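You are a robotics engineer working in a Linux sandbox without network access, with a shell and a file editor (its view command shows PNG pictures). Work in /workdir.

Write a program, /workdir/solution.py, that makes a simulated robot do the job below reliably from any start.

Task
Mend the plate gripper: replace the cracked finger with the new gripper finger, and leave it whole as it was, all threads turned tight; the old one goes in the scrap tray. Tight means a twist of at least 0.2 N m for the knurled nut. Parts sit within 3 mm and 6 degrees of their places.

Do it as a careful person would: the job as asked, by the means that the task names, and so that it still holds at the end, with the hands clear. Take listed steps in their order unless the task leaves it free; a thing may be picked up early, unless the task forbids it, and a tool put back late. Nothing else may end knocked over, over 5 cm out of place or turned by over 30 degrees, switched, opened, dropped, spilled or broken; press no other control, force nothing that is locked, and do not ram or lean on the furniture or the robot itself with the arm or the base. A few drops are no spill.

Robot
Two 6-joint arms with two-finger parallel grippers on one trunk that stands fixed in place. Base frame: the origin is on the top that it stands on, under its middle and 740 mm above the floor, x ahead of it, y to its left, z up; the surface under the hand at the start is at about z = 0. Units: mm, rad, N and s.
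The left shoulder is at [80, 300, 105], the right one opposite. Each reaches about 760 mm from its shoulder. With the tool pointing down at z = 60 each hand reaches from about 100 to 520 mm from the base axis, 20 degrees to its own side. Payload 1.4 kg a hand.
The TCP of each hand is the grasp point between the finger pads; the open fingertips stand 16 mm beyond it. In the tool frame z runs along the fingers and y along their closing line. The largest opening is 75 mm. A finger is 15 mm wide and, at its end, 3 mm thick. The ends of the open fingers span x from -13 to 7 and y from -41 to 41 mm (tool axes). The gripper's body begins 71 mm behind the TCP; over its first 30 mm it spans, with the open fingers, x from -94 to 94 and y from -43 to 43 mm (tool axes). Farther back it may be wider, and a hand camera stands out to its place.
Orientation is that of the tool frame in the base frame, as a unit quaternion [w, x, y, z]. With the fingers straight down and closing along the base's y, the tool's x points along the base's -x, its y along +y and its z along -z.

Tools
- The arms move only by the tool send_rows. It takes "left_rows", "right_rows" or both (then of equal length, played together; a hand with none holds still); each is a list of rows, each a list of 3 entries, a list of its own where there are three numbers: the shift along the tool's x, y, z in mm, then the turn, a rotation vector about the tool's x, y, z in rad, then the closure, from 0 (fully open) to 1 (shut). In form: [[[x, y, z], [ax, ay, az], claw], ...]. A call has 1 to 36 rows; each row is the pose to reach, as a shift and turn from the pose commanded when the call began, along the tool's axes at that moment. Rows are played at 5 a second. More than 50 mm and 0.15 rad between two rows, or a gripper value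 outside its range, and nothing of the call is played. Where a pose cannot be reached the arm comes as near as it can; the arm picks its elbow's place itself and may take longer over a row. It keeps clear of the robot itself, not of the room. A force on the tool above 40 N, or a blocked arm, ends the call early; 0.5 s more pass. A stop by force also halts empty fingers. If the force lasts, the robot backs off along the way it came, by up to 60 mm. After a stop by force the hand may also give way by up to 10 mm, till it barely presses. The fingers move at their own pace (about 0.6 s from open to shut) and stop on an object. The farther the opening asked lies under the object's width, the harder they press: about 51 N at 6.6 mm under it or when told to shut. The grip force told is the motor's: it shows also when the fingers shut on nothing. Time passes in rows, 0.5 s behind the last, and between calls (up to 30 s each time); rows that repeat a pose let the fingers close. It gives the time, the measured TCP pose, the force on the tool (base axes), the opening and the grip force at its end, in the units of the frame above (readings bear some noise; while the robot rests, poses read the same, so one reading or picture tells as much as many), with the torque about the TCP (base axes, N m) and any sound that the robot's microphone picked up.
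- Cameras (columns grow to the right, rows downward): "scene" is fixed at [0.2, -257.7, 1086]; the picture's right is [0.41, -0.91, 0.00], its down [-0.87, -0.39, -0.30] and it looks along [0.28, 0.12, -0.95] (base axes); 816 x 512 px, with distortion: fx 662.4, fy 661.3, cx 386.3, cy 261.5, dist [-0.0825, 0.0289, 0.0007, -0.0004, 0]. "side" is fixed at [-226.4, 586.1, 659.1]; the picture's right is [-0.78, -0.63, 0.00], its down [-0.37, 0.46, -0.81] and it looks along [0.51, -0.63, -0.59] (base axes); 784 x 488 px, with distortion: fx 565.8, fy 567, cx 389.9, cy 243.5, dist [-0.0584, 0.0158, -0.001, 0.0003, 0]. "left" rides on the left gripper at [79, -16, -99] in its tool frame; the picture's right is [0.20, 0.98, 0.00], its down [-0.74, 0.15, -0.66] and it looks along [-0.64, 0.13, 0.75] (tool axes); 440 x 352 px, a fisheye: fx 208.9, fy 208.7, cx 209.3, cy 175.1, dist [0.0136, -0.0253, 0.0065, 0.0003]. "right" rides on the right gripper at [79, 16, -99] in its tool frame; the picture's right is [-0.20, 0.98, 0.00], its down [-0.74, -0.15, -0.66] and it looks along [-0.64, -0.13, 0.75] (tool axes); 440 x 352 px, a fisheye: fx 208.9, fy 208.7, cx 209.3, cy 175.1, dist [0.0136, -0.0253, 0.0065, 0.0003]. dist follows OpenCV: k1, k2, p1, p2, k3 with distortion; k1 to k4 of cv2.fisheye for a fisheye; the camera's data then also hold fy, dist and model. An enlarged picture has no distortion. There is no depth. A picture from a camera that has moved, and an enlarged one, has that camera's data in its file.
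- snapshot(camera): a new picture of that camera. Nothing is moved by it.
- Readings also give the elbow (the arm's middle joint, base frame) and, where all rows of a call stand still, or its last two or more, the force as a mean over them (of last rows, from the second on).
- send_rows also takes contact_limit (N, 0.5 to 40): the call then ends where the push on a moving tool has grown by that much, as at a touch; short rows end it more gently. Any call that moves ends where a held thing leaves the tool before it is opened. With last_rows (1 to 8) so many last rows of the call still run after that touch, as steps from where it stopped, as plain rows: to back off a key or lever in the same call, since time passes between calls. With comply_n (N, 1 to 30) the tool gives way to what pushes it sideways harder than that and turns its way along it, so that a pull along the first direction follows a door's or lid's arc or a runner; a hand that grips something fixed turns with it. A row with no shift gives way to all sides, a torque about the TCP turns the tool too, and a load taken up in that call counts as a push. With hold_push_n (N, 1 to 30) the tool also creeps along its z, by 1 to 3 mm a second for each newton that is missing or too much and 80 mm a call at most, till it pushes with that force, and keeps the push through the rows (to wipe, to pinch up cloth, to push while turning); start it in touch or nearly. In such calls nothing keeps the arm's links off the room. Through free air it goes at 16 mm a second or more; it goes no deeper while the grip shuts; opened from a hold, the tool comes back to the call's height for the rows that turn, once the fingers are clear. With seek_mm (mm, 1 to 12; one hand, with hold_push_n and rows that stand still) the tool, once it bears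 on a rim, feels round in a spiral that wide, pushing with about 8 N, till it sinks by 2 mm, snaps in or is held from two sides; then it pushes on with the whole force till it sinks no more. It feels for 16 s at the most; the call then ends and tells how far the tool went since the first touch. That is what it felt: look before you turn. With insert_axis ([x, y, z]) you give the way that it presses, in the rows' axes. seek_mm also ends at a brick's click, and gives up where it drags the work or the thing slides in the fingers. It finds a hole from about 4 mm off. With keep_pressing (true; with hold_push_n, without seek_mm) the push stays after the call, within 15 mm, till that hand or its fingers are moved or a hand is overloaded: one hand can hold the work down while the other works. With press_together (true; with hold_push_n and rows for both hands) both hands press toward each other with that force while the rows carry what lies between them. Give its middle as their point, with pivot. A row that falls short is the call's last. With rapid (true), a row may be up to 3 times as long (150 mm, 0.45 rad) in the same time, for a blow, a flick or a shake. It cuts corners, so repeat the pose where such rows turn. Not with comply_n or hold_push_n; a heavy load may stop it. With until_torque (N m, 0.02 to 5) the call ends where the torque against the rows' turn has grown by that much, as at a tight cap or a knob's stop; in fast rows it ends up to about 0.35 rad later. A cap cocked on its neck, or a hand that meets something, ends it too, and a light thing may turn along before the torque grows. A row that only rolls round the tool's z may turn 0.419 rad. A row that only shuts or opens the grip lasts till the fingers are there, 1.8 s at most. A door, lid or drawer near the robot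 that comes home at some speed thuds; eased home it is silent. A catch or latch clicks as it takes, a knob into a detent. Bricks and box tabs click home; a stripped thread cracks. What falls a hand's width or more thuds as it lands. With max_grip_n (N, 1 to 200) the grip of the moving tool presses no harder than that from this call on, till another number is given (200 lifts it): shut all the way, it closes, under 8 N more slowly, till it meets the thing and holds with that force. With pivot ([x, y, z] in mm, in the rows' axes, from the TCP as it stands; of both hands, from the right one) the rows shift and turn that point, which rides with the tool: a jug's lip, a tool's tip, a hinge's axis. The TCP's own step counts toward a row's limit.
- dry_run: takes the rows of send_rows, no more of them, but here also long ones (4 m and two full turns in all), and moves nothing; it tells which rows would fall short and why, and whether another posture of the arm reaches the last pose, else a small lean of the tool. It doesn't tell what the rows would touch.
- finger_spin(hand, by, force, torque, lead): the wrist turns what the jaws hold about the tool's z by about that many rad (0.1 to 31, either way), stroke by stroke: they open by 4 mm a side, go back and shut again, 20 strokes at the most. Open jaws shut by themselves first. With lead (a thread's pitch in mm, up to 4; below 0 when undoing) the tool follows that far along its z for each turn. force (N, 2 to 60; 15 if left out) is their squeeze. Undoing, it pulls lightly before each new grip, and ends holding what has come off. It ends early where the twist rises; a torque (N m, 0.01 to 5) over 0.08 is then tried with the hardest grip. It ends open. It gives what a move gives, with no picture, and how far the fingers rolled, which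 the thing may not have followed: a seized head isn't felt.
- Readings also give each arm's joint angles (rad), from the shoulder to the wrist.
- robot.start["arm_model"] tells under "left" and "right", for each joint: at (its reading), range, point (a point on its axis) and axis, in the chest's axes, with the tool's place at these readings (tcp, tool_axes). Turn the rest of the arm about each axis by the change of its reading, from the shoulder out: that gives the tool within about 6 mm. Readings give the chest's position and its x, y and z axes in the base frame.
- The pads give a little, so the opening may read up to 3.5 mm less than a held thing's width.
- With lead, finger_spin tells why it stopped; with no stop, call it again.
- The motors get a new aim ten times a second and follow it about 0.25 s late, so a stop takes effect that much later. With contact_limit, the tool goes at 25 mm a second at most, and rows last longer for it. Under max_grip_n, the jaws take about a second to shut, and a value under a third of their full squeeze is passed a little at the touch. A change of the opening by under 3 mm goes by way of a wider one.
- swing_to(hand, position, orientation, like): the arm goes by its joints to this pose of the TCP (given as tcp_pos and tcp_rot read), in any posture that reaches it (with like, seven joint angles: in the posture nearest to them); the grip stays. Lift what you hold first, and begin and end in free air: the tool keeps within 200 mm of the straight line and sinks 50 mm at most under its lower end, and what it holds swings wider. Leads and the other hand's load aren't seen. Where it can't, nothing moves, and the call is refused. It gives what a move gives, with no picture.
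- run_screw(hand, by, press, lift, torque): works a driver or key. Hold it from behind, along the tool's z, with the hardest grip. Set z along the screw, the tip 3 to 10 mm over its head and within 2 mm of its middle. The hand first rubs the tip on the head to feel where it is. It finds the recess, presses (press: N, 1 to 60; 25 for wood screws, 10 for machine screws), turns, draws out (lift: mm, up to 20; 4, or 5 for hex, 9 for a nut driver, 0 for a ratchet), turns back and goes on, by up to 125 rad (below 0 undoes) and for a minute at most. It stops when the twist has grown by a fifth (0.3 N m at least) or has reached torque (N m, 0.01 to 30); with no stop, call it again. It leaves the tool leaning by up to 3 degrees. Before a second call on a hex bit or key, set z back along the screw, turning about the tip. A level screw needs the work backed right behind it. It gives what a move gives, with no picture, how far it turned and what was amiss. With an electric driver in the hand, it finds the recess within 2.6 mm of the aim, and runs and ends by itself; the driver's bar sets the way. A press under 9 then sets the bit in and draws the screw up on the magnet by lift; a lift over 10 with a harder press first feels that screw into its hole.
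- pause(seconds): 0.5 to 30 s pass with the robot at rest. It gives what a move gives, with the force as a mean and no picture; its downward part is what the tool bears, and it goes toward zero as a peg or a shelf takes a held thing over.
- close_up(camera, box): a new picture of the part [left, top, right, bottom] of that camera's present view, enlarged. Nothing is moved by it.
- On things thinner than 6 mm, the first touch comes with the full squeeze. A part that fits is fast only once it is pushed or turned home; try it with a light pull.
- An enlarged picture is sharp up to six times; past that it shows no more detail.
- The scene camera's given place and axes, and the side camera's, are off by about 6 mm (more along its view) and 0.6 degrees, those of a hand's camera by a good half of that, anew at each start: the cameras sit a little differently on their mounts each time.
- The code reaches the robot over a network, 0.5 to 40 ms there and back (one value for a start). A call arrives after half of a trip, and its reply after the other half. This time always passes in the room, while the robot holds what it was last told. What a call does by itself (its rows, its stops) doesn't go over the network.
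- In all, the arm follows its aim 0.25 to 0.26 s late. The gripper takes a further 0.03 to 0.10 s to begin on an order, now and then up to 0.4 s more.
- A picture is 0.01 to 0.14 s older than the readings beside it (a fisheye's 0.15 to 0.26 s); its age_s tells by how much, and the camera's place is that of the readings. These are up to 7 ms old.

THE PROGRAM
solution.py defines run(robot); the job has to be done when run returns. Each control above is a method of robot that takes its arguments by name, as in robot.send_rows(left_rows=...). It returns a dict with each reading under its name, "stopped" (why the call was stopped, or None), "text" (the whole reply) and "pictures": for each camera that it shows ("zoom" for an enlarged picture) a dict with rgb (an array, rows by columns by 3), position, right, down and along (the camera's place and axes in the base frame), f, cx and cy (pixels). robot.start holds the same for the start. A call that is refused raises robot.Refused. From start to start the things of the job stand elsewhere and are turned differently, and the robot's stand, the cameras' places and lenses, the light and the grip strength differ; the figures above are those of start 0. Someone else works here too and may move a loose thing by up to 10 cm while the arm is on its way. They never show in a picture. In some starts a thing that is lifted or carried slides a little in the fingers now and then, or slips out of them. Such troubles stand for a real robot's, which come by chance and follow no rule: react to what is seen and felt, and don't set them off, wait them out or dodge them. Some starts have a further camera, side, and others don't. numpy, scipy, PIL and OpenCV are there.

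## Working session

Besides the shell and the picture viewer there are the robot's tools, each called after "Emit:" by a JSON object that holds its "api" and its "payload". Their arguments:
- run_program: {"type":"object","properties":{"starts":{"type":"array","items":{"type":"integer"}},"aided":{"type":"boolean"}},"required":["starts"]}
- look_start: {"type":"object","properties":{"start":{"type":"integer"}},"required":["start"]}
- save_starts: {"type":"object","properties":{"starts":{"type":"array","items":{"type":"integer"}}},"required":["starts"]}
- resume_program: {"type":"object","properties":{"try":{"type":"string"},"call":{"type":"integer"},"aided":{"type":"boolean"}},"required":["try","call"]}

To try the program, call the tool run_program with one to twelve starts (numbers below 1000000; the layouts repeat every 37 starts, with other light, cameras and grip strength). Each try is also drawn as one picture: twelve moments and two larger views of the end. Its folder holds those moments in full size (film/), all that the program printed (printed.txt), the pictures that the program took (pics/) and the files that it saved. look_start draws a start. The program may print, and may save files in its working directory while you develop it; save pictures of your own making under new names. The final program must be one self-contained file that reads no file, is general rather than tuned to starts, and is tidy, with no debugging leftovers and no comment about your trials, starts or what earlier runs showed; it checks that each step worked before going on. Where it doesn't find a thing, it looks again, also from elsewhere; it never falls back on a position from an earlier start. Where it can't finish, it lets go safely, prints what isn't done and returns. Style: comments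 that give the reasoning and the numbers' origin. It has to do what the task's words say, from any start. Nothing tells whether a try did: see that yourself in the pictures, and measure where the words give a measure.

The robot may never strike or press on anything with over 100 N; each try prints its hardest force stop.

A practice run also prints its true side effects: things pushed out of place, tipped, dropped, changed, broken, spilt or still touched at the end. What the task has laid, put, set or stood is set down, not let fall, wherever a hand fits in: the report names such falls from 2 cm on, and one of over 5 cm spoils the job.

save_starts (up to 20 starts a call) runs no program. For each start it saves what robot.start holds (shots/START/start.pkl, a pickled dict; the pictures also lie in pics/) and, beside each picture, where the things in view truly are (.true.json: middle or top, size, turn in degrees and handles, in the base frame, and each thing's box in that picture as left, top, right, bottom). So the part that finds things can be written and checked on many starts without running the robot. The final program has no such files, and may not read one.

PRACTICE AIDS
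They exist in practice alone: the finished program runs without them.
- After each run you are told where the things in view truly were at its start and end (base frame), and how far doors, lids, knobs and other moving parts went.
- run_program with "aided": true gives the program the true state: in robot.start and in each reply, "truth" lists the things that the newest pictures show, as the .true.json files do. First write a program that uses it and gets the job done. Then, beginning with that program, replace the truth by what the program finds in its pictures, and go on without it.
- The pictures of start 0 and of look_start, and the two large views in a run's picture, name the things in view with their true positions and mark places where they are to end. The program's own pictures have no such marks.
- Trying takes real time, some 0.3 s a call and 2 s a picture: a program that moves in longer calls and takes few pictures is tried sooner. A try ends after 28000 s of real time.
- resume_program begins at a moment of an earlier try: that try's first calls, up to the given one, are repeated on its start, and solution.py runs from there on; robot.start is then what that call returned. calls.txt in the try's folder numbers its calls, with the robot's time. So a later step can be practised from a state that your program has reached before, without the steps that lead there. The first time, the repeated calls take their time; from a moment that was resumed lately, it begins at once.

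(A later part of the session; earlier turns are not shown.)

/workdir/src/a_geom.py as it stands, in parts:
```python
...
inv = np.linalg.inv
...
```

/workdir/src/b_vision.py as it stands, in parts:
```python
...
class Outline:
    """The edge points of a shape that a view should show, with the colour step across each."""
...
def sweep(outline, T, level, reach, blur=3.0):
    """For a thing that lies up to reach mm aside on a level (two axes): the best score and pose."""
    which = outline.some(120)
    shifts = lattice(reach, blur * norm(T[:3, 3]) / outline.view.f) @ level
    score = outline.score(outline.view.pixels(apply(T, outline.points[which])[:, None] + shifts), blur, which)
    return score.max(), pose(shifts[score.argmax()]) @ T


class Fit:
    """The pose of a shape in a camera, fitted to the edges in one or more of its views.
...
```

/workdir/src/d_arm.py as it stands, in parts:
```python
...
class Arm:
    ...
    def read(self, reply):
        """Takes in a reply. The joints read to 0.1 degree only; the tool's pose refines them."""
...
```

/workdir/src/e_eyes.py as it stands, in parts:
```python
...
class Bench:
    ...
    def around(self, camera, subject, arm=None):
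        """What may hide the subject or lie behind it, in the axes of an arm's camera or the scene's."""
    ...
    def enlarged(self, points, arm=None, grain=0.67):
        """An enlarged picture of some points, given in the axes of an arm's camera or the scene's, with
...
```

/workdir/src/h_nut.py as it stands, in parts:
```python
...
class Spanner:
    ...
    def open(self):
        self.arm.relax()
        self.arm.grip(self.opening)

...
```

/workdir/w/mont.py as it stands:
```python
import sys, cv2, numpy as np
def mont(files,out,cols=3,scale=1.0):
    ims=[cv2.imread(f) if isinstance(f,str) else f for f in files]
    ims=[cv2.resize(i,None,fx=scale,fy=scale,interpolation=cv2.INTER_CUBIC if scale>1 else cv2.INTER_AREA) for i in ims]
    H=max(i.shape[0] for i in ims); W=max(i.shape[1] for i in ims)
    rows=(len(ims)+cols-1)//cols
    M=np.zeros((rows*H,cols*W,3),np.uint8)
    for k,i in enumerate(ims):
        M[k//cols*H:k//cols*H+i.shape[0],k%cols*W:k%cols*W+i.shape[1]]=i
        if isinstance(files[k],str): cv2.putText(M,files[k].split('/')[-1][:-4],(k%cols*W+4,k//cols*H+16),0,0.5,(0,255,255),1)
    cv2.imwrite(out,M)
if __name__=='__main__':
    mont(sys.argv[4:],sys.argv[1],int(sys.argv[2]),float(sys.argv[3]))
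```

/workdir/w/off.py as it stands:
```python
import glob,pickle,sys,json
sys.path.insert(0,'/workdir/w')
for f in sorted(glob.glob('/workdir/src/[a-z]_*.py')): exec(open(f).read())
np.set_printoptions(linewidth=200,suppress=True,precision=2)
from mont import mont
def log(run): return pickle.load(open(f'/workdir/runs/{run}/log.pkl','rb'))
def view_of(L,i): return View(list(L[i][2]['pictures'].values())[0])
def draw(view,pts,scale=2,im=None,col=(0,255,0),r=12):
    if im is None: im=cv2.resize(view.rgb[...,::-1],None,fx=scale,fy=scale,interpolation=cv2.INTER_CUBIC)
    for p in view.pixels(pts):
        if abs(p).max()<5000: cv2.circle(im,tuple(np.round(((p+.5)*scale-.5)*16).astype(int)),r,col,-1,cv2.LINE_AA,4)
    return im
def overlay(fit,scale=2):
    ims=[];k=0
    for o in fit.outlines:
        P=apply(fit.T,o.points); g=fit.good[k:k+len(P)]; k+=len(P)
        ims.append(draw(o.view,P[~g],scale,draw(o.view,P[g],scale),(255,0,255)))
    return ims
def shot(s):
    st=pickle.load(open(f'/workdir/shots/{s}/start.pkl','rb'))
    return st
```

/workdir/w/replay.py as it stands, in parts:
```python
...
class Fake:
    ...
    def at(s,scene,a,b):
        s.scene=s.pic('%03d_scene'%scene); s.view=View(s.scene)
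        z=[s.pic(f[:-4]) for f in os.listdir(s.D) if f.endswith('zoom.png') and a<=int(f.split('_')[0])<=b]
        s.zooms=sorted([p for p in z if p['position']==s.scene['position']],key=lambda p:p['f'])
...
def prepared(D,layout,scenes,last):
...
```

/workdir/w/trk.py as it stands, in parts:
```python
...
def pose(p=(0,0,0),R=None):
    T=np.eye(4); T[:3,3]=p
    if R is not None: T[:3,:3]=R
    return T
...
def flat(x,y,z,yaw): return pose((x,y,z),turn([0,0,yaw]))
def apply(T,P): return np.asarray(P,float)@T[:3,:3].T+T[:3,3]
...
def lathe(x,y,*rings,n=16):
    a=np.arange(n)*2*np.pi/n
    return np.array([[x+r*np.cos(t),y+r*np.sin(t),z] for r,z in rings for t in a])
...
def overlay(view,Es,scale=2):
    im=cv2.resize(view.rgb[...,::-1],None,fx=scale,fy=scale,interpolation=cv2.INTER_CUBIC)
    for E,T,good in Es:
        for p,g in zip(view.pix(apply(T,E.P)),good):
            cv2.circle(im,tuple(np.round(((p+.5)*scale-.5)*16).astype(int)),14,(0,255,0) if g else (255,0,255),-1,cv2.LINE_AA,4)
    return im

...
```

View /workdir/w/a.png

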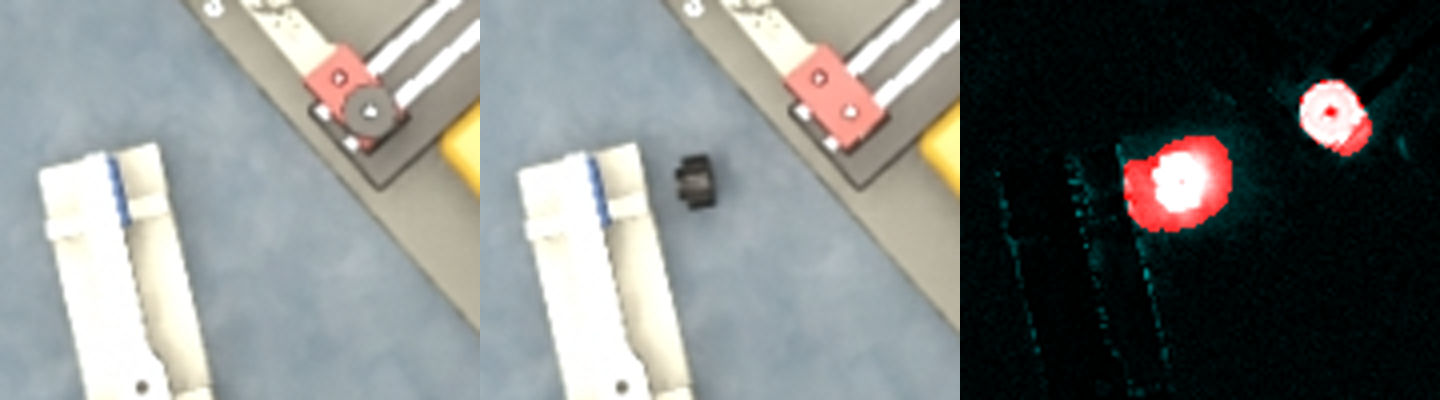

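```bash
cd /workdir && sed -n 44,76p runs/058_start1043/trace.txt | cut -c1-110; cat src/b_vision.py; grep -n "def nut_solids" -A12 src/c_models.py; grep -n "KNOB" src/c_models.py
```

```text
!! Lost ['knurled nut'] in lay send t 235.5
> review  t=235.5
   fit017 [124] confirm leaflet 0.80/78 d [ 0.5  0.5 -0.6] [0.3 0.1 0.3]
   fit018 [125] confirm scrap tray 0.75/279 d [-0.2  0.2 -0.3] [ 0.9 -0.3 -0. ]
   fit019 [126] confirm spares rest 0.93/92 d [ 0.  -0.2 -2.4] [-0.1 -0.   0.1]
   fit020 [128] hunt knurled nut 0.14/4 d [0. 0. 0.] [0. 0. 0.]
   fit021 [129] hunt knurled nut 0.53/28 d [0. 0. 0.] [0. 0. 0.]
   fit022 [130] confirm knurled nut 0.40/32 d [0. 0. 0.] [0. 0. 0.]
   fit023 [131] confirm knurled nut 0.32/25 d [0. 0. 0.] [0. 0. 0.]
   fit024 [132] hunt knurled nut 0.49/28 d [0. 0. 0.] [0. 0. 0.]
   fit025 [133] confirm knurled nut 0.37/44 d [0. 0. 0.] [0. 0. 0.]
   fit026 [134] confirm knurled nut 0.31/24 d [0. 0. 0.] [0. 0. 0.]
   fit027 [135] hunt knurled nut 0.57/35 d [0. 0. 0.] [0. 0. 0.]
   fit028 [136] confirm knurled nut 0.53/33 d [0. 0. 0.] [0. 0. 0.]
   fit029 [137] confirm knurled nut 0.16/3 d [0. 0. 0.] [0. 0. 0.]
   fit030 [138] hunt knurled nut 0.54/29 d [0. 0. 0.] [0. 0. 0.]
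   fit031 [139] confirm knurled nut 0.28/21 d [0. 0. 0.] [0. 0. 0.]
   fit032 [140] confirm knurled nut 0.24/29 d [0. 0. 0.] [0. 0. 0.]
   fit033 [141] hunt knurled nut 0.38/19 d [0. 0. 0.] [0. 0. 0.]
   fit034 [142] confirm knurled nut 0.17/16 d [0. 0. 0.] [0. 0. 0.]
   fit035 [143] confirm knurled nut 0.17/16 d [0. 0. 0.] [0. 0. 0.]
   fit036 [144] hunt knurled nut 0.50/18 d [0. 0. 0.] [0. 0. 0.]
   fit037 [145] confirm knurled nut 0.65/17 d [ 0.1 -0.  17.4] [-179.7    0.4    0. ]
   fit038 [146] confirm knurled nut 0.56/20 d [ 0.1 -0.  17.4] [-179.9    0.4   -0. ]
   fit039 [147] hunt knurled nut 0.25/14 d [0. 0. 0.] [0. 0. 0.]
   fit040 [148] hunt knurled nut 0.11/7 d [0. 0. 0.] [0. 0. 0.]
   fit041 [149] hunt knurled nut 0.14/10 d [0. 0. 0.] [0. 0. 0.]
   fit042 [150] hunt knurled nut 0.22/17 d [0. 0. 0.] [0. 0. 0.]
   fit043 [151] hunt knurled nut 0.68/13 d [0. 0. 0.] [0. 0. 0.]
   fit044 [152] confirm knurled nut 0.48/24 d [0. 0. 0.] [0. 0. 0.]
   fit045 [153] confirm knurled nut 0.47/24 d [0. 0. 0.] [0. 0. 0.]
  find_part knurled nut : (False, False, ([240.0, -86.0, 14.0], -32.0, 90))
   fit046 [157] hunt knurled nut 0.14/4 d [0. 0. 0.] [0. 0. 0.]

# ---------------------------------------------------------------- edge fitting

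class View:
    """A picture, scaled down to a focal length of f at most, with its lens and the pose that
    the robot gives for its camera."""

    def __init__(self, picture, f=np.inf):
        self.f = min(f, picture["f"])
        scale = self.f / picture["f"]
        self.rgb = cv2.resize(picture["rgb"], None, fx=scale, fy=scale, interpolation=cv2.INTER_AREA)
        cx, cy = (np.array([picture["cx"], picture["cy"]]) + 0.5) * scale - 0.5
        self.K = np.array([[self.f, 0, cx], [0, picture.get("fy", picture["f"]) * scale, cy], [0, 0, 1]])
        self.model = picture.get("model")
        self.dist = np.array(picture.get("dist", np.zeros(5)), float)
        axes = np.array([picture["right"], picture["down"], picture["along"]]).T
        self.pose = pose(picture["position"], Rotation.from_matrix(axes).as_matrix())
        self.slopes, self.mask = {}, 1

    def pixels(self, P):
        """Where points given in camera axes appear."""
        if self.model == "fisheye":
            r = np.hypot(P[..., 0], P[..., 1]) + 1e-9
            angle = np.arctan2(r, P[..., 2])
            bent = angle * np.polyval(np.r_[self.dist[::-1], 1], angle ** 2)
            x, y = P[..., 0] * bent / r, P[..., 1] * bent / r
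        else:
            depth = np.maximum(P[..., 2], 1e-3)
            x, y = P[..., 0] / depth, P[..., 1] / depth
            k1, k2, p1, p2, k3 = self.dist
            r2 = x * x + y * y
            gain = np.polyval([k3, k2, k1, 1], r2)
            x, y = (x * gain + 2 * p1 * x * y + p2 * (r2 + 2 * x * x),
                    y * gain + 2 * p2 * x * y + p1 * (r2 + 2 * y * y))
        return np.stack([x, y], -1) * np.diag(self.K)[:2] + self.K[:2, 2]

    def rays(self, uv):
        undo = cv2.fisheye.undistortPoints if self.model == "fisheye" else cv2.undistortPoints
        xy = undo(np.asarray(uv, float).reshape(-1, 1, 2), self.K, self.dist).reshape(-1, 2)
        return unit(np.c_[xy, np.ones(len(xy))])

    def shows(self, uv, margin=3):
        h, w = self.rgb.shape[:2]
        off = np.abs(uv - [(w - 1) / 2, (h - 1) / 2])
        ok = (off < [w / 2 - margin, h / 2 - margin]).all(-1)
        if self.model == "fisheye":  # its picture is a disc as wide as the frame
            ok &= norm(off, axis=-1) < w / 2 - 4 - margin
        return ok

    def confine(self, whole, mask):
        """Leaves only the edges within a mask, which is given for the same camera's whole view."""
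        grid = np.indices(self.rgb.shape[1::-1]).T
        uv = whole.pixels(self.rays(grid)).reshape(grid.shape).astype(np.float32)
        self.mask = cv2.remap(mask, uv, None, cv2.INTER_NEAREST)[..., None]

    def slope(self, blur):
        """Colour gradients relative to the local brightness, so that shade matters little.
        A step of s in log colour gives a peak of about s."""
        if blur not in self.slopes:
            rgb = self.rgb.astype(np.float32)
            level = cv2.GaussianBlur(rgb, (0, 0), 2.5 * blur) + DARK_LEVEL
            soft = cv2.GaussianBlur(rgb, (0, 0), blur)
            self.slopes[blur] = [cv2.Sobel(soft, cv2.CV_32F, *way) * (2.5 * blur / 8) / level * self.mask
                                 for way in ((1, 0), (0, 1))]
        return self.slopes[blur]


class Shape:
    """A rigid thing made of convex solids (corner points, colours), with points along its edges.
    A glossy one mirrors what is around it, so its edges may show as steps of any colour."""

    def __init__(self, solids, spacing=3.0, glossy=False):
        self.glossy = glossy
        self.planes, self.balls, points, ways = [], [], [], []
        self.colours = np.array([colours for _, colours in solids], float)
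        self.corners = np.vstack([corners for corners, _ in solids])
        for corners, _ in solids:
            hull = ConvexHull(corners)
            faces = hull.equations
            self.planes.append(faces[np.unique(faces.round(4) + 0.0, axis=0, return_index=True)[1]])
            self.balls.append(((corners.max(0) + corners.min(0)) / 2, norm(np.ptp(corners, axis=0)) / 2))
            for face, neighbours in enumerate(hull.neighbors):
                for k, other in enumerate(neighbours):
                    a, b = corners[np.delete(hull.simplices[face], k)]
                    if other > face and faces[face, :3] @ faces[other, :3] < 0.9999 and norm(b - a) > 0.3:
                        n = max(1, round(norm(b - a) / spacing))
                        points += [a + (b - a) * (i + 0.5) / n for i in range(n)]
                        ways += [unit(b - a)] * n
        self.points, self.ways = np.array(points), np.array(ways)
        self.middle = (self.corners.max(0) + self.corners.min(0)) / 2
        # Points well inside each solid that is more than a spot.
        self.cores = [(corners + corners.mean(0)) / 2 for corners, _ in solids if np.ptp(corners, axis=0).min() > 1]

    def room(self, points, far):
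        """How near the nearest of some points comes, up to far; a little too near at corners."""
        for planes, (centre, radius) in zip(self.planes, self.balls):
            near = points[((points - centre) ** 2).sum(1) < max(radius + far, 0) ** 2]
            if len(near):
                far = min(far, (near @ planes[:, :3].T + planes[:, 3]).max(1).min())
        return far


def cast(things, rays, up):
    """Depth and colour that rays from the camera meet among (shape, pose in camera) pairs."""
    depth = np.full(len(rays), np.inf)
    colour = np.tile(np.array(TABLE, float), (len(rays), 1))
    for shape, T in things:
        origin, ways, top = inv(T)[:3, 3], rays @ T[:3, :3], up @ T[:3, :3]
        for planes, (centre, radius), colours in zip(shape.planes, shape.balls, shape.colours):
            along = ways @ (centre - origin)
            near = np.flatnonzero(((centre - origin) @ (centre - origin) - along ** 2 < radius ** 2)
                                  & (along - radius < depth))
            if not len(near):
                continue
            facing = ways[near] @ planes[:, :3].T
            facing[np.abs(facing) < 1e-9] = 1e-9
            reach = -(planes[:, :3] @ origin + planes[:, 3]) / facing
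            entries = np.where(facing < 0, reach, -np.inf)
            entry, leave = entries.max(1), np.where(facing > 0, reach, np.inf).min(1)
            hit = (0 < entry) & (entry < np.minimum(leave, depth[near]))
            depth[near[hit]] = entry[hit]
            sideways = planes[entries[hit].argmax(1), :3] @ top < 0.6
            colour[near[hit]] = colours[sideways.astype(int)]
    return depth, colour


class Outline:
    """The edge points of a shape that a view should show, with the colour step across each."""

    def __init__(self, view, shape, T, others, up):
        self.view, self.glossy = view, shape.glossy
        P = apply(T, shape.points)
        seen = np.flatnonzero(view.shows(view.pixels(P)) & (P[:, 2] > 10))
        P, ways = P[seen], shape.ways[seen] @ T[:3, :3].T
        distance, rays = norm(P, axis=1), unit(P)
        across = np.cross(rays, ways)
        end_on = norm(across, axis=1) < 0.25
        across = unit(across)

        def sides(which, angle):
            offset = angle * across[which]
            depth, colour = cast([(shape, T)] + others,
                                 unit(np.vstack([rays[which] - offset, rays[which] + offset])), up)
            return depth.reshape(2, -1), np.log(colour + DARK_LEVEL).reshape(2, -1, 3)

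        depth, colour = sides(slice(None), 0.05 / distance[:, None])
        step = colour[1] - colour[0]
        keep = np.flatnonzero((np.abs(depth.min(0) - distance) < 1) & (norm(step, axis=1) > 0.25) & ~end_on)
        # A face under 1.5 px wide blurs into the next one and would shift the edge.
        keep = keep[np.abs(sides(keep, 1.5 / view.f)[1] - colour[:, keep]).sum((0, 2)) < 0.4]
        self.points = shape.points[seen[keep]]
        self.step, self.size = unit(step[keep]), norm(step[keep], axis=1)
        uv = view.pixels(P[keep])
        normals = unit(view.pixels(P[keep] + 0.1 * ways[keep]) - uv)[:, ::-1] * [-1, 1]
        side = ((view.pixels(P[keep] + 0.1 * across[keep]) - uv) * normals).sum(1)
        self.normals = normals * np.sign(side)[:, None]

    def strength(self, uv, blur, which=slice(None)):
        """How well the picture shows each point's step at its row of pixels uv."""
        uv, normals = uv.astype(np.float32), self.normals[which]
        gx, gy = [cv2.remap(g, uv[..., 0], uv[..., 1], cv2.INTER_LINEAR) for g in self.view.slope(blur)]
        nx, ny = normals[:, :1, None], normals[:, 1:, None]
        across, along = gx * nx + gy * ny, gy * nx - gx * ny
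        if self.glossy:
            return norm(across, axis=-1) - norm(along, axis=-1)
        step = self.step[which, None]
        return (across * step).sum(-1) - 0.5 * np.abs((along * step).sum(-1))

    def some(self, most):
        return np.linspace(0, len(self.points) - 1, min(len(self.points), most)).astype(int)

    def score(self, uv, blur, which):
        """The mean strength for each column of uv, capped so that no single edge decides."""
        return np.clip(self.strength(uv, blur, which), -0.15, 0.4).mean(0)

    def match(self, T, reach, blur):
        """Looks for each step within reach pixels across its edge; keeps places and weights."""
        uv = self.view.pixels(apply(T, self.points))
        offsets = np.arange(-reach - 1, reach + 1.01, 0.5)
        s = self.strength(uv[:, None] + offsets[None, :, None] * self.normals[:, None], blur)
        mid = s[:, 1:-1]
        peak = (mid >= s[:, :-2]) & (mid > s[:, 2:]) & (mid > 0.06)
        worth = peak * np.minimum(mid / self.size[:, None], 0.6) * np.exp(-0.5 * (offsets[1:-1] / reach) ** 2)
        best, row = worth.argmax(1) + 1, np.arange(len(s))
        a, b, c = s[row, best - 1], s[row, best], s[row, best + 1]
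        offset = offsets[best] + 0.5 * np.clip(0.5 * (a - c) / np.minimum(a - 2 * b + c, -1e-6), -1, 1)
        self.found = uv + offset[:, None] * self.normals
        self.weight = (worth.max(1) > 0) * np.clip(b / 0.25, 0, 1)

    def misfit(self, T):
        return ((self.view.pixels(apply(T, self.points)) - self.found) * self.normals).sum(1)


def tone(rgb, dull=1.0):
    """Log colour, with that share of its brightness taken out."""
    logs = np.log(np.asarray(rgb, np.float32) + DARK_LEVEL)
    return logs - dull * logs.mean(-1, keepdims=True)


def discord(view, shape, T, others, up):
    """How far the picture's hue is from a shape's own, in the worst of its solids. Light and glare make up to 1."""
    worst = 0.0
    for core in shape.cores:
        P = apply(T, core)
        uv, (depth, colour) = view.pixels(P), cast([(shape, T)], unit(P), up)
        seen = view.shows(uv) & (depth < cast(others, unit(P), up)[0])
        if seen.sum() > 3:
            columns, rows = uv[seen].round().astype(int).T
            shown, own = view.rgb[rows, columns].astype(float), colour[seen]
            own = tone(own * np.minimum(2 * shown.sum(1) / own.sum(1), 1)[:, None])  # deep shade dulls any hue
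            off = norm(tone(shown) - own, axis=1)
            worst = max(worst, np.median(off / (0.3 + 0.2 * norm(own, axis=1))))
    return worst


def lattice(reach, step):
    steps = np.arange(-(reach // step), reach // step + 1) * step
    return np.stack(np.meshgrid(steps, steps), -1).reshape(-1, 2)


def slide(outline, T, angle, rolls=(0,), scales=(1,)):
    """For a camera that is turned by up to that angle: the pose whose outline fits best."""
    view = outline.view
    blur = 2.0 if angle * view.f < 45 else 3.0
    which, shifts = outline.some(300), lattice(angle * view.f, blur)
    centre = apply(T, outline.points).mean(0)
    best = -np.inf
    for roll in rolls:
        for scale in scales:
            trial = pose(centre * scale, turn(unit(centre) * roll)) @ pose(-centre) @ T
            score = outline.score(view.pixels(apply(trial, outline.points[which]))[:, None] + shifts, blur, which)
            if score.max() > best:
                best, chosen, shift = score.max(), trial, shifts[score.argmax()]
    a, b = view.rays([view.pixels(centre), view.pixels(centre) + shift])
    return pose(rotation=turn(np.cross(a, b))) @ chosen


def sweep(outline, T, level, reach, blur=3.0):
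    """For a thing that lies up to reach mm aside on a level (two axes): the best score and pose."""
    which = outline.some(120)
    shifts = lattice(reach, blur * norm(T[:3, 3]) / outline.view.f) @ level
    score = outline.score(outline.view.pixels(apply(T, outline.points[which])[:, None] + shifts), blur, which)
    return score.max(), pose(shifts[score.argmax()]) @ T


class Fit:
    """The pose of a shape in a camera, fitted to the edges in one or more of its views.

    T is the first guess and prior the pose that is expected, within spread (three shifts and
    three turns, in the axes of frame). others are the things around it and up is the vertical.
    All are in camera axes. share tells how much of the outline was found, info how firmly the
    edges fix the pose, and worth ranks fits: a wrong pose may show more edges, but it misses more of them.
    A glossy shape's edges say nothing of its colours; hued tells whether they are right.
    """

    def __init__(self, views, shape, T, prior, spread, frame, others, up):
        self.share, self.count, self.info = 0.0, 0, np.zeros((6, 6))
        scaled = adjoint(inv(frame) @ prior) / np.array(spread)[:, None]
        firmness = scaled.T @ scaled
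        for reach in (8, 8, 5, 3, 2):
            self.outlines = [o for o in (Outline(v, shape, T, others, up) for v in views) if len(o.points) > 5]
            if not self.outlines:
                break
            for outline in self.outlines:
                outline.match(T, reach, max(0.8, reach / 4))
            scale = max(0.35, reach / 4)
            found = np.concatenate([o.weight for o in self.outlines])
            for _ in range(4):
                r = self.misfit(T)
                J = np.stack([(self.misfit(T @ nudge(1e-4 * e)) - r) / 1e-4 for e in np.eye(6)], 1)
                # Far matches count little, and neighbours on one edge share about two thirds of their error.
                weight = 0.3 * found / (1 + (r / scale) ** 2) ** 2 / scale ** 2
                self.info = J.T @ (J * weight[:, None])
                pull = J.T @ (weight * r) + firmness @ twist(inv(prior) @ T)
                T = T @ nudge(-np.linalg.solve(self.info + firmness, pull))
            self.good = (found > 0) & (np.abs(self.misfit(T)) < 1)
            self.share, self.count = self.good.mean(), self.good.sum()
        self.T, self.worth = T, self.count * self.share ** 3
        self.hued = not shape.glossy or discord(views[0], shape, T, others, up) < 1

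    def misfit(self, T):
        return np.concatenate([o.misfit(T) for o in self.outlines])


def best_fit(view, shape, guesses, frame, reach, spread, others, up, prior=None, most=4):
    """Tries each guess up to reach mm aside along the x and y of frame, and fits the best few."""
    outlines = [(Outline(view, shape, T, others, up), T) for T in guesses]
    trials = [sweep(outline, T, frame[:3, :2].T, reach) for outline, T in outlines if len(outline.points) > 15]
    starts = [T for _, T in sorted(trials, key=lambda trial: -trial[0])[:most]] + [prior] * (prior is not None)
    fits = [Fit([view], shape, T, T if prior is None else prior, spread, frame, others, up) for T in starts]
    return max(fits, key=lambda fit: (fit.hued, fit.worth), default=None)
73:def nut_solids():
74-    return [(lathe(0, 0, (12.9, 4.3), (12.9, 16.6), (12.2, NUT_HEIGHT), sides=24), KNOB),
75-            (lathe(0, 0, (8, 0), (8, 4.3)), KNOB), hole(0, 3.2, NUT_HEIGHT, (18, 17, 16))]
76-
77-
78-def lifted(solids, height):
79-    return [(corners + [0, 0, height], colours) for corners, colours in solids]
80-
81-
82-def unit_solids():
83-    """The plate gripper without its nuts and what comes off. Its origin is on the table, under the stud of the
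84-    side to be mended; x points to the motor and y to the other stud."""
85-    def across(x0, x1, y, z0, z1):
11:KNOB = ((62, 60, 56), (38, 36, 34))
74:    return [(lathe(0, 0, (12.9, 4.3), (12.9, 16.6), (12.2, NUT_HEIGHT), sides=24), KNOB),
75:            (lathe(0, 0, (8, 0), (8, 4.3)), KNOB), hole(0, 3.2, NUT_HEIGHT, (18, 17, 16))]
```

```bash
cd /workdir && python3 w/mont.py w/a.png 4 1 runs/058_start1043/fit036.jpg runs/058_start1043/fit037.jpg runs/058_start1043/fit038.jpg runs/058_start1043/fit027.jpg; python3 -c "
import cv2;print(cv2.imread('w/a.png').shape)"; grep -n "fit0" runs/058_start1024/trace.txt | sed -n 18,50p | cut -c1-100
```

```text
(310, 1980, 3)
40:   fit018 [108] confirm scrap tray 0.93/323 d [0.4 1.6 1.3] [ 3.4  0.3 -0. ]
41:   fit019 [109] confirm spares rest 0.95/106 d [-0.1 -0.  -0.2] [-0.1 -0.   0. ]
42:   fit020 [111] hunt knurled nut 0.21/18 d [0. 0. 0.] [0. 0. 0.]
43:   fit021 [112] hunt knurled nut 0.26/19 d [0. 0. 0.] [0. 0. 0.]
44:   fit022 [113] hunt knurled nut 0.19/8 d [0. 0. 0.] [0. 0. 0.]
45:   fit023 [114] hunt knurled nut 0.24/8 d [0. 0. 0.] [0. 0. 0.]
46:   fit024 [115] hunt knurled nut 0.24/12 d [0. 0. 0.] [0. 0. 0.]
47:   fit025 [116] hunt knurled nut 0.32/32 d [0. 0. 0.] [0. 0. 0.]
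48:   fit026 [117] confirm knurled nut 0.27/16 d [0. 0. 0.] [0. 0. 0.]
49:   fit027 [118] confirm knurled nut 0.29/26 d [0. 0. 0.] [0. 0. 0.]
50:   fit028 [119] hunt knurled nut 0.30/24 d [0. 0. 0.] [0. 0. 0.]
51:   fit029 [120] confirm knurled nut 0.42/48 d [0. 0. 0.] [0. 0. 0.]
52:   fit030 [121] confirm knurled nut 0.36/31 d [0. 0. 0.] [0. 0. 0.]
53:   fit031 [122] hunt knurled nut 0.08/5 d [0. 0. 0.] [0. 0. 0.]
54:   fit032 [123] hunt knurled nut 0.20/12 d [0. 0. 0.] [0. 0. 0.]
55:   fit033 [124] hunt knurled nut 0.33/32 d [0. 0. 0.] [0. 0. 0.]
56:   fit034 [125] confirm knurled nut 0.55/47 d [0. 0. 0.] [0. 0. 0.]
57:   fit035 [126] confirm knurled nut 0.40/40 d [0. 0. 0.] [0. 0. 0.]
58:   fit036 [127] hunt knurled nut 0.35/34 d [0. 0. 0.] [0. 0. 0.]
59:   fit037 [128] confirm knurled nut 0.49/43 d [0. 0. 0.] [0. 0. 0.]
60:   fit038 [129] confirm knurled nut 0.42/34 d [0. 0. 0.] [0. 0. 0.]
61:   fit039 [130] hunt knurled nut 0.74/17 d [0. 0. 0.] [0. 0. 0.]
62:   fit040 [131] confirm knurled nut 0.81/22 d [-0.1 -8.9 13. ] [ -8.1 124.1 122.4]
63:   fit041 [132] confirm knurled nut 0.79/22 d [-0.1 -8.8 12.9] [ -8.1 123.6 123.2]
65:   fit042 [133] confirm new finger 0.87/164 d [ 0.1 -0.1 -0. ] [ 0.  -0.1 -0.1]
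69:   fit043 [134] confirm leaflet 0.96/138 d [-0.2  0.2  0.4] [ 0. -0.  0.]
70:   fit044 [135] confirm scrap tray 0.93/325 d [ 0.1 -0.1 -0.2] [-0.2  0.  -0. ]
71:   fit045 [136] confirm spares rest 0.95/106 d [ 0.1 -0.  -0.2] [-0. -0. -0.]
72:   fit046 [137] confirm knurled nut 0.52/45 d [-0.2  0.1  0. ] [ 0.2  0.3 -0.8]
73:   fit047 [139] hunt knurled nut 0.32/31 d [0. 0. 0.] [0. 0. 0.]
74:   fit048 [140] confirm knurled nut 0.41/43 d [0. 0. 0.] [0. 0. 0.]
75:   fit049 [141] confirm knurled nut 0.34/34 d [0. 0. 0.] [0. 0. 0.]
76:   fit050 [142] hunt knurled nut 0.34/33 d [0. 0. 0.] [0. 0. 0.]
```

View /workdir/w/a.png

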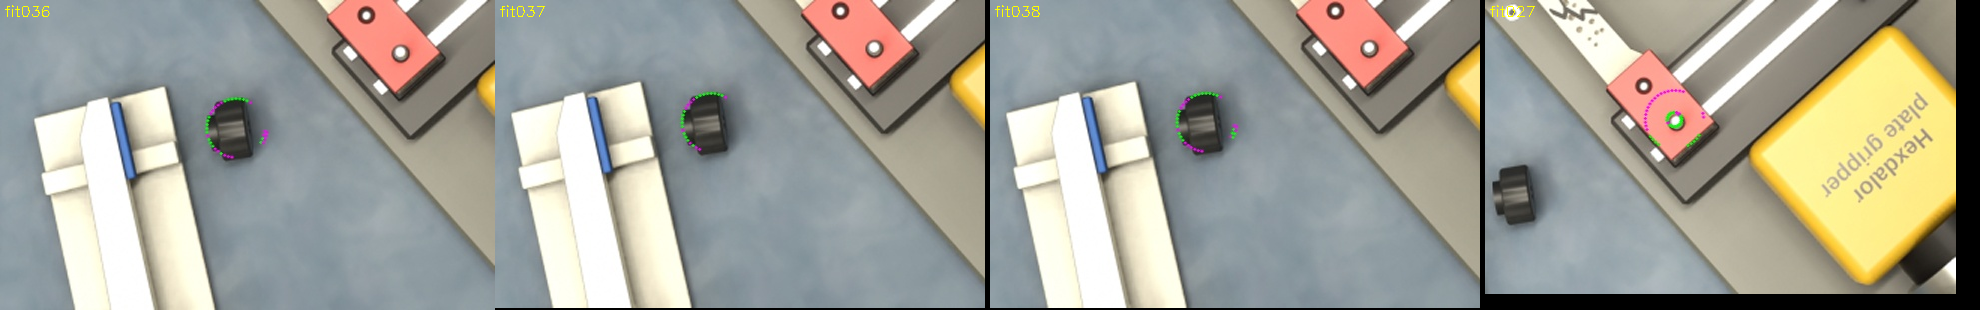

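```bash
cd /workdir && cat > w/t69.py <<'E'
exec(open('/workdir/w/replay.py').read())
r,j=prepared('/workdir/w/keep/1043',14,18,17)
r.at(151,148,177)
back=inv(j.overhead); point=np.array([226,-91,0.]); nut=j.nut
nut.T=flat(0,0,0)
view=j.enlarged(apply(back, point + lathe(0, 0, (25, 0))))
others=j.around(j.overhead,nut); up=j.overhead[2,:3]
rows=[]
for si,st in enumerate(nut.stances):
  for k in range(14):
    T=back@flat(*point,2*np.pi*k/14)@st; o=Outline(view,nut.shape,T,others,up)
    s,T2=sweep(o,T,(back@pose(point))[:3,:2].T,16)
    f=Fit([view],nut.shape,T2,T2,[20, 20, 2, 0.01, 0.01, 0.2],back@pose(point),others,up)
    rows.append((si,k,len(o.points),s,f))
    if si==1 or k<3: print(si,k,len(o.points),'%.3f'%s,'%.2f/%d'%(f.share,f.count),f.hued,'%.1f'%f.worth)
best=sorted(rows,key=lambda r:-r[4].worth)[:3]
cv2.imwrite('w/a.png',np.hstack([overlay(r[4],3)[0] for r in best])); print(len(nut.shape.points))
E
python3 w/t69.py
```

```text
True True True True
0 0 67 0.360 0.43/29 True 2.2
0 1 70 0.355 0.40/25 True 1.6
0 2 66 0.356 0.53/33 True 5.0
1 0 39 0.189 0.28/11 True 0.2
1 1 55 0.175 0.32/21 True 0.7
1 2 64 0.161 0.36/23 True 1.1
1 3 92 0.165 0.37/26 True 1.3
1 4 88 0.154 0.24/21 True 0.3
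1 5 87 0.181 0.28/24 True 0.5
1 6 93 0.232 0.56/50 True 8.9
1 7 70 0.174 0.32/23 True 0.7
1 8 57 0.161 0.26/16 True 0.3
1 9 40 0.217 0.36/14 True 0.6
1 10 57 0.134 0.30/16 True 0.4
1 11 80 0.171 0.22/17 True 0.2
1 12 81 0.199 0.26/21 True 0.4
1 13 77 0.213 0.33/24 True 0.9
2 0 35 0.374 0.56/20 True 3.4
2 1 34 0.370 0.53/16 True 2.4
2 2 34 0.365 0.63/19 True 4.8
440
```

View /workdir/w/a.png

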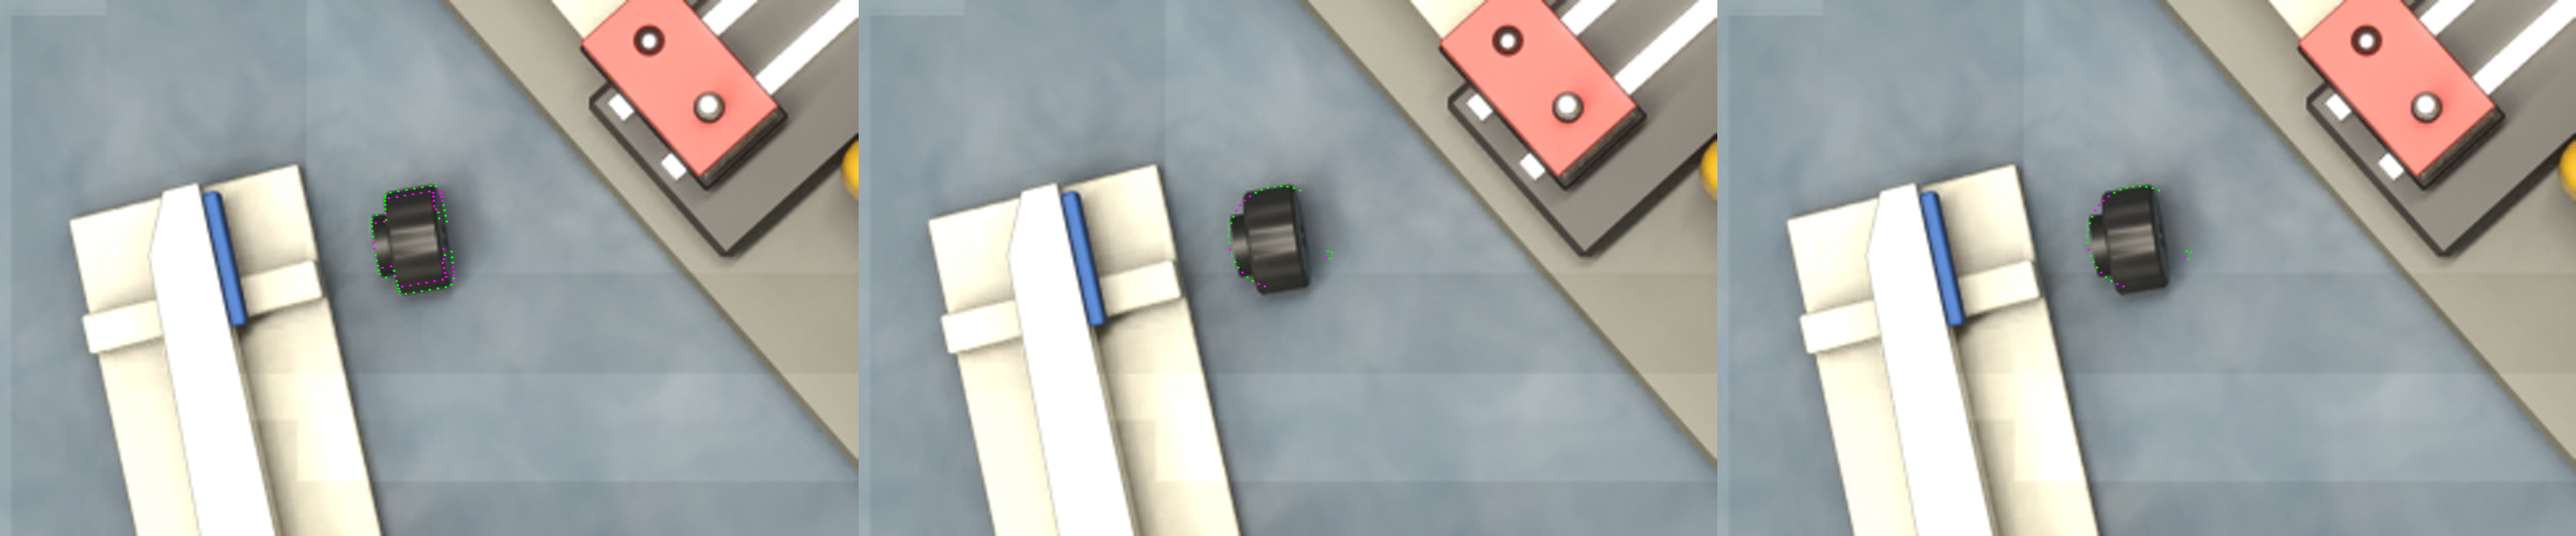

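```bash
cd /workdir && cp -r src w/src_bak10 && sed -n 1,72p src/c_models.py; cat w/ed.py; cat w/x39.py; grep -n "\.shape" w/devhook.py w/trace.py w/mock.py | head -20
```

```text
# ---------------------------------------------------------------- the things
# Sizes were measured by fitting these solids to pictures taken from all round; they hold to
# about 0.2 mm. Colours (top, side) are rough: only the way in which they change at an edge counts.

TABLE = (120, 142, 165)
STEEL = ((205, 198, 182), (140, 134, 120))
PLATE = ((140, 135, 120), (105, 100, 90))
RED = ((205, 62, 52), (140, 35, 28))
BLACK = ((30, 29, 27), (26, 25, 23))
KNOB = ((62, 60, 56), (38, 36, 34))
CASTING = ((68, 65, 60), (48, 46, 42))
RAIL = ((170, 165, 155), (80, 76, 70))
WHITE = ((248, 243, 230), (150, 146, 135))
YELLOW = ((225, 165, 30), (200, 145, 25))
BLUE = ((60, 115, 195), (35, 80, 160))
BROWN = ((165, 100, 68), (115, 65, 42))
PAPER = (235, 225, 200)
GRIPPER = ((42, 41, 40), (42, 41, 40))
DARK_LEVEL = 40  # added before ratios are taken, so that grain in dark parts doesn't count

SPAN = 116.0  # between the two studs
PIN = -22.0   # the locating pin, from its stud
HEAD, TIP = -10.0, -135.0  # of a finger, likewise
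FINGER_SEAT, CLAMP_SEAT, NUT_SEAT = 36.6, 47.2, 57.0  # heights of the parts' undersides
FINGER_THICK, CLAMP_THICK, NUT_HEIGHT = 10.7, 9.8, 17.4
STUD_TOP, PIN_TOP = 70.0, 56.0
TRAY_FLOOR, REST_TOP = 4.0, 17.0
NUT_GRIP = 18.5


def prism(outline, z0, z1):
    return np.array([[x, y, z] for z in (z0, z1) for x, y in outline], float)


def box(x0, x1, y0, y1, z0, z1):
    return prism([(x0, y0), (x1, y0), (x1, y1), (x0, y1)], z0, z1)


def lathe(x, y, *rings, sides=16):
    """A round solid about (x, y), from (radius, height) pairs."""
    return np.array([[x + r * np.cos(a), y + r * np.sin(a), z] for r, z in rings
                     for a in np.arange(sides) * 2 * np.pi / sides])


def hole(x, radius, z, colour):
    """A hole is drawn as a dark spot."""
    return lathe(x, 0, (radius, z - 0.02), (radius, z + 0.02)), (colour, colour)


def rounded(x0, x1, y0, y1, z0, z1, r):
    """A box whose upright and upper edges are rounded."""
    centres = [(x1 - r, y1 - r), (x0 + r, y1 - r), (x0 + r, y0 + r), (x1 - r, y0 + r)]
    rings = [(r, z0)] + [(r * np.cos(e), z1 - r + r * np.sin(e)) for e in np.arange(4) * np.pi / 6]
    return np.array([[x + out * np.cos(a), y + out * np.sin(a), z] for out, z in rings
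                     for k, (x, y) in enumerate(centres) for a in (2 * k + np.arange(3)) * np.pi / 4])


# Each loose part has its origin in its underside, on the stud's axis, and x away from the finger's tip.

def finger_solids(body, pad):
    return [(prism([(11.4, -12.2), (11.4, 12.2), (-30, 12.2), (-40.2, 7.05), (-32.7, -11.95)], 0, FINGER_THICK), body),
            (prism([(-32.7, -11.95), (-40.2, 7.05), (-135, 7.05), (-135, -1.95), (-120, -8.9)], 0, FINGER_THICK), body),
            (box(-132, -98.1, 7.05, 10.9, 1.8, 9.4), pad)] + [
        hole(x, 3.6, z, (45, 38, 34)) for x in (0, PIN) for z in (0, FINGER_THICK)]


def clamp_solids():
    holes = [hole(x, 3.5, CLAMP_THICK, (70, 18, 15)) for x in (0, PIN)]
    return [(box(-32.9, 10.9, -12.9, 12.9, 0, CLAMP_THICK), RED)] + holes


def sub(p,a,b):
    p='/workdir/src/'+[f for f in __import__('os').listdir('/workdir/src') if f.startswith(p)][0] if '/' not in p else p
    s=open(p).read(); assert s.count(a)==1,(p,a,s.count(a)); open(p,'w').write(s.replace(a,b))
def between(p,a,b,new):
    """replaces from a up to (not including) b"""
    p='/workdir/src/'+[f for f in __import__('os').listdir('/workdir/src') if f.startswith(p)][0] if '/' not in p else p
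    s=open(p).read(); assert s.count(a)==1,(p,a,s.count(a)); i=s.index(a); k=s.index(b,i+1) if b else len(s)
    open(p,'w').write(s[:i]+new+s[k:])

# drop experiment: let go of parts on their way, and see how the search and the recovery do
CAP=1900
_tr0=Planner.travel; _DROPS={'knurled nut':1,'clamp':1,'cracked finger':2,'new finger':1}; _R=[]
def _travel(self,arm,goal):
    part=arm.load
    if not _R: _R.append(np.random.default_rng(int(abs(self.robot.start['left_tcp_pos'][0]*1000+self.robot.start['right_tcp_pos'][2]*10))%100000))
    RNG=_R[0]
    if not part or not _DROPS[part.name] or norm(gap(arm.tool(),goal)[:2])<50: return _tr0(self,arm,goal)
    c=self.route(arm,goal) or self.route(arm,goal,3)
    if not c: return _tr0(self,arm,goal)
    _DROPS[part.name]-=1
    path=[q for a,b in zip([arm.q]+c,c) for q in arm.between(a,b,24)]
    arm.follow(path[:max(1,int(len(path)*RNG.uniform(0.15,0.6)))])
    for _ in range(6):
        T=pose(np.r_[RNG.uniform(-20,20,2),RNG.uniform(0,15)])@arm.tool()@nudge([0,0,0,RNG.uniform(-0.6,0.6),0,RNG.uniform(-.3,.3)])
        pts=apply(T,np.vstack([arm.hull(40),apply(part.T,part.shape.points[::3])]))
        if arm.joints(T,arm.q) is not None and min(self.room(pts),pts[:,2].min())>10:
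            arm.go(T); break
    print('DROP',part.name,'from',part.centre().round())
    arm.grip(arm.opening+25); arm.grip(0)
    print('still held?',arm.opening); return _tr0(self,arm,goal)
Planner.travel=_travel
_st0=Job.step
Job.step=lambda s: False if s.new in s.fitted else _st0(s)
Job.undone=lambda s:['scrapped %s new %s'%(s.scrapped(),s.new in s.fitted)]
```

```bash
cd /workdir && cat w/devhook.py; sed -n 1,200p w/trace.py | cut -c1-220; ls -la runs/058_start1043/log.pkl; nproc
```

```text
# ======== dev hooks (not part of the final program)
import pickle as _pk, time as _time, traceback as _tb, sys as _sys
np.set_printoptions(linewidth=200,suppress=True,precision=2)
_N=[0]; _LOG=[]; _QUIET=[False]; _TRUE={}; _B=[None]
def _overlay(fit,scale=1.5):
    ims=[];k=0
    for o in fit.outlines:
        im=cv2.resize(o.view.rgb[...,::-1],None,fx=scale,fy=scale,interpolation=cv2.INTER_CUBIC)
        for p,g in zip(o.view.pixels(apply(fit.T,o.points)),fit.good[k:k+len(o.points)]):
            cv2.circle(im,tuple(np.round(((p+.5)*scale-.5)*16).astype(int)),14,(0,255,0) if g else (255,0,255),-1,cv2.LINE_AA,4)
        k+=len(o.points); ims.append(im)
    return ims[0]
def _show(fit,prior):
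    _N[0]+=1
    if fit is None: print('   fit none'); return
    f=_sys._getframe(2); th=f.f_locals.get('thing'); d=twist(inv(prior)@fit.T) if prior is not None else np.zeros(6)
    print(f'   fit{_N[0]:03d} [{len(_LOG)-1}] {f.f_code.co_name} {th.name if th else ""} {fit.share:.2f}/{fit.count} d',d[:3].round(1),np.degrees(d[3:]).round(1))
    if fit.outlines and fit.count: cv2.imwrite(f'fit{_N[0]:03d}.jpg',_overlay(fit))
_fit0=Fit.__init__
def _fit(self,views,shape,T,prior,*a,**k):
    _fit0(self,views,shape,T,prior,*a,**k)
    if not _QUIET[0]: _show(self,prior)
Fit.__init__=_fit
_best0=best_fit
def best_fit(view,shape,guesses,*a,**k):
    _QUIET[0]=True
    try: fit=_best0(view,shape,guesses,*a,**k)
    finally: _QUIET[0]=False
    _show(fit,guesses[len(guesses)//2] if len(guesses)<16 else None); return fit
def last(): return _LOG[-1][2]
def tr(name):
    b=_B[0]; out=[]
    for t in _TRUE.get('all',[]):
        if name in t['name'] and 'centre' in t: out.append((t['centre'],t['yaw'],t.get('tilt')))
    return out
def dump(b,name):
    rb=b.robot; b.robot=None
    for a in b.arms: a.robot=None
    st=dict(arms=[{k:v for k,v in a.__dict__.items() if k not in('lens','load')} for a in b.arms],things=[(t.T,None if t.holder is None else t.holder.side) for t in b.things],start=rb.start,overhead=b.overhead,
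            extra={k:v for k,v in b.__dict__.items() if isinstance(v,(np.ndarray,float,int,tuple))})
    _pk.dump(st,open(name,'wb'))
    b.robot=rb
    for a in b.arms: a.robot=rb
    print('dumped',name,'at call',len(_LOG)-1+_B[1] if len(_B)>1 else len(_LOG)-1,'t',rb.clock)
def restore(robot,name,cls):
    d=_pk.load(open(name,'rb')); robot.start=d['start']; b=cls(robot); b.__dict__.update(d['extra'])
    for a,s in zip(b.arms,d['arms']): a.__dict__.update(s); a.robot=robot
    for t,(T,h) in zip(b.things,d['things']):
        t.T=T; t.holder=None if h is None else [a for a in b.arms if a.side==h][0]
        if h: t.holder.load=t
    return b
_init0=Bench.__init__
def _init(self,robot): _init0(self,robot); _B[0]=self
Bench.__init__=_init
_CAL=[]; _learn0=Arm.learn; _follow0=Arm.follow
def _learn(self,tool,noise):
    _CAL.append(('see',self.side,self.q.copy(),tool,noise,self.opening,None if self.load is None else self.load.name)); _learn0(self,tool,noise)
def _follow(self,path,*a,**k):
    try: return _follow0(self,path,*a,**k)
    finally: _CAL.append(('go',self.side,np.array(path),self.q.copy(),self.aim.copy()))
Arm.learn=_learn; Arm.follow=_follow
class _Rec:
    def __init__(s,robot): s._r=robot; s.start=robot.start; s.Refused=robot.Refused; _LOG.append(('start',{},robot.start)); s.clock=0; _TRUE['all']=robot.start.get('truth',[])
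    def __getattr__(s,n):
        def call(**k):
            try: r=getattr(s._r,n)(**k)
            except s.Refused as e:
                print('   REFUSED',n,e); _LOG.append((n,k,('refused',str(e)))); raise
            _LOG.append((n,k,r)); s.clock=r.get('clock',s.clock)
            if s.clock>globals().get('CAP',1500): print('DEV TIME CAP'); raise SystemExit
            if r.get('truth'): _TRUE['all']=r['truth']
            if n=='close_up' or n=='snapshot': r['_arms']=[(a.tool(),a.eye,a.opening) for a in _B[0].arms]; r['_things']=[(t.name,None if t.T is None else t.where()) for t in _B[0].things]
            if n not in('snapshot','close_up','dry_run'):
                extra=[l[:200] for l in r['text'].split('\n') if not l.startswith(('clock','left_','right_','chest','left joints','right joints','stops so far'))]
                if extra or r['stopped']: print(f'   [{len(_LOG)-1}]','tq' if 'torque grew' in (r['stopped'] or '') else (n,s.clock,extra))
            return r
        return call
_run0=run
def run(robot):
    t=_time.process_time(); so=_sys.stdout; _sys.stdout=open('trace.txt','w')
    try: _run0(_Rec(robot))
    except SystemExit: pass
    except BaseException: print(_tb.format_exc()[-900:])
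    finally:
        _sys.stdout.close(); _sys.stdout=so; print(open('trace.txt').read().strip().split('\n')[-1][:90]); _sys.stdout=open('trace.txt','a')
        print('t',_B[0].robot.clock)
        _pk.dump(_CAL,open('cal.pkl','wb'))
        print('calls',len(_LOG)-1,'cpu %.0f'%(_time.process_time()-t))
        _pk.dump([(n,k,({a:b for a,b in r.items() if a!='pictures' or n!='send_rows'} if isinstance(r,dict) else r)) for n,k,r in _LOG],open('log.pkl','wb'))
        _sys.stdout.close(); _sys.stdout=so

# ======== dev trace
def _truth_pose(part):
    nm={'knurled nut':'knurled nut','other knurled nut':'knurled nut','clamp':'finger clamp','cracked finger':'cracked finger','new finger':'gripper finger'}.get(part.name,part.name)
    c=part.centre() if part.T is not None else np.array([250,0,0]); L=[t for t in _TRUE.get('all',[]) if t['name']==nm and 'centre' in t]
    if not L: return None
    t=min(L,key=lambda t:norm(np.array(t['centre'])-c)); return t['centre'],t['yaw'],t.get('tilt')
def _wrap(cls,name,after=None):
    f=getattr(cls,name)
    def g(self,*a,**k):
        d=' '.join(x.name if isinstance(x,Thing) else x.side if isinstance(x,Arm) else '%.2f'%x if isinstance(x,(int,float)) else '' for x in a)
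        if not after: print(f'> {name} {d} t={_B[0].robot.clock}')
        try: r=f(self,*a,**k)
        except (Lost,Trouble) as e:
            if not hasattr(e,'shown'): e.shown=1; print('!!',type(e).__name__,[getattr(x,'name',x) for x in e.args],'in',name,_tb.extract_tb(e.__traceback__)[-1].name,'t',_B[0].robot.clock)
            raise
        if after: print(f'  {name} {d}:',after(self,r,*a))
        return r
    setattr(cls,name,g)
for _n in 'survey undo_nut set_aside scrap put_on do_up_nut check_other_nut review pick lay insert tip_over turn_over shift stand_down'.split(): _wrap(Job,_n)
_wrap(Job,'plan',lambda s,r,*a:(r[0].side,'final' if r[3] else 'relay',r[2][:3,3].round(),round(np.degrees(heading(r[2]))),'grip',twist(r[1]).round(1)))
_wrap(Job,'lower',lambda s,r,arm,part,seat,*a:(r,'t',s.robot.clock,twist(inv(seat)@part.where()).round(2),_truth_pose(part)))
_wrap(Job,'seated',lambda s,r,part,*a:(r,twist(inv(s.seat(part))@part.where()).round(2),_truth_pose(part)))
_wrap(Job,'find_part',lambda s,r,part,*a:(r,r and (part.centre().round(),np.degrees(twist(part.T)[3:]).round()),_truth_pose(part)))
_wrap(Spanner,'widest_stroke',lambda s,r,*a:np.round(r,1))
_sw0=Spanner.swing
def _sw(s,end,*a,**k):
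    z=s.arm.height(); r=_sw0(s,end,*a,**k)
    if s.arm.claw>0.9: print('    swing to %.2f: yaw %.2f h %.1f dz %.1f M %.2f w %.1f'%(end,s.yaw(),s.nut.unscrewed,s.arm.height()-z,s.arm.torque,s.arm.opening))
    return r
Spanner.swing=_sw
_wrap(Spanner,'tighten',lambda s,r,*a:'%.2f h%.1f'%(r,s.nut.unscrewed))
_wrap(Job,'undone',lambda s,r:([a.error[6:].round(3) for a in s.arms],s.unit.T[:3,3].round(1),round(np.degrees(heading(s.unit.T)),1)))
-rw-r--r-- 1 agent agent 429750341 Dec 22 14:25 runs/058_start1043/log.pkl
2
```

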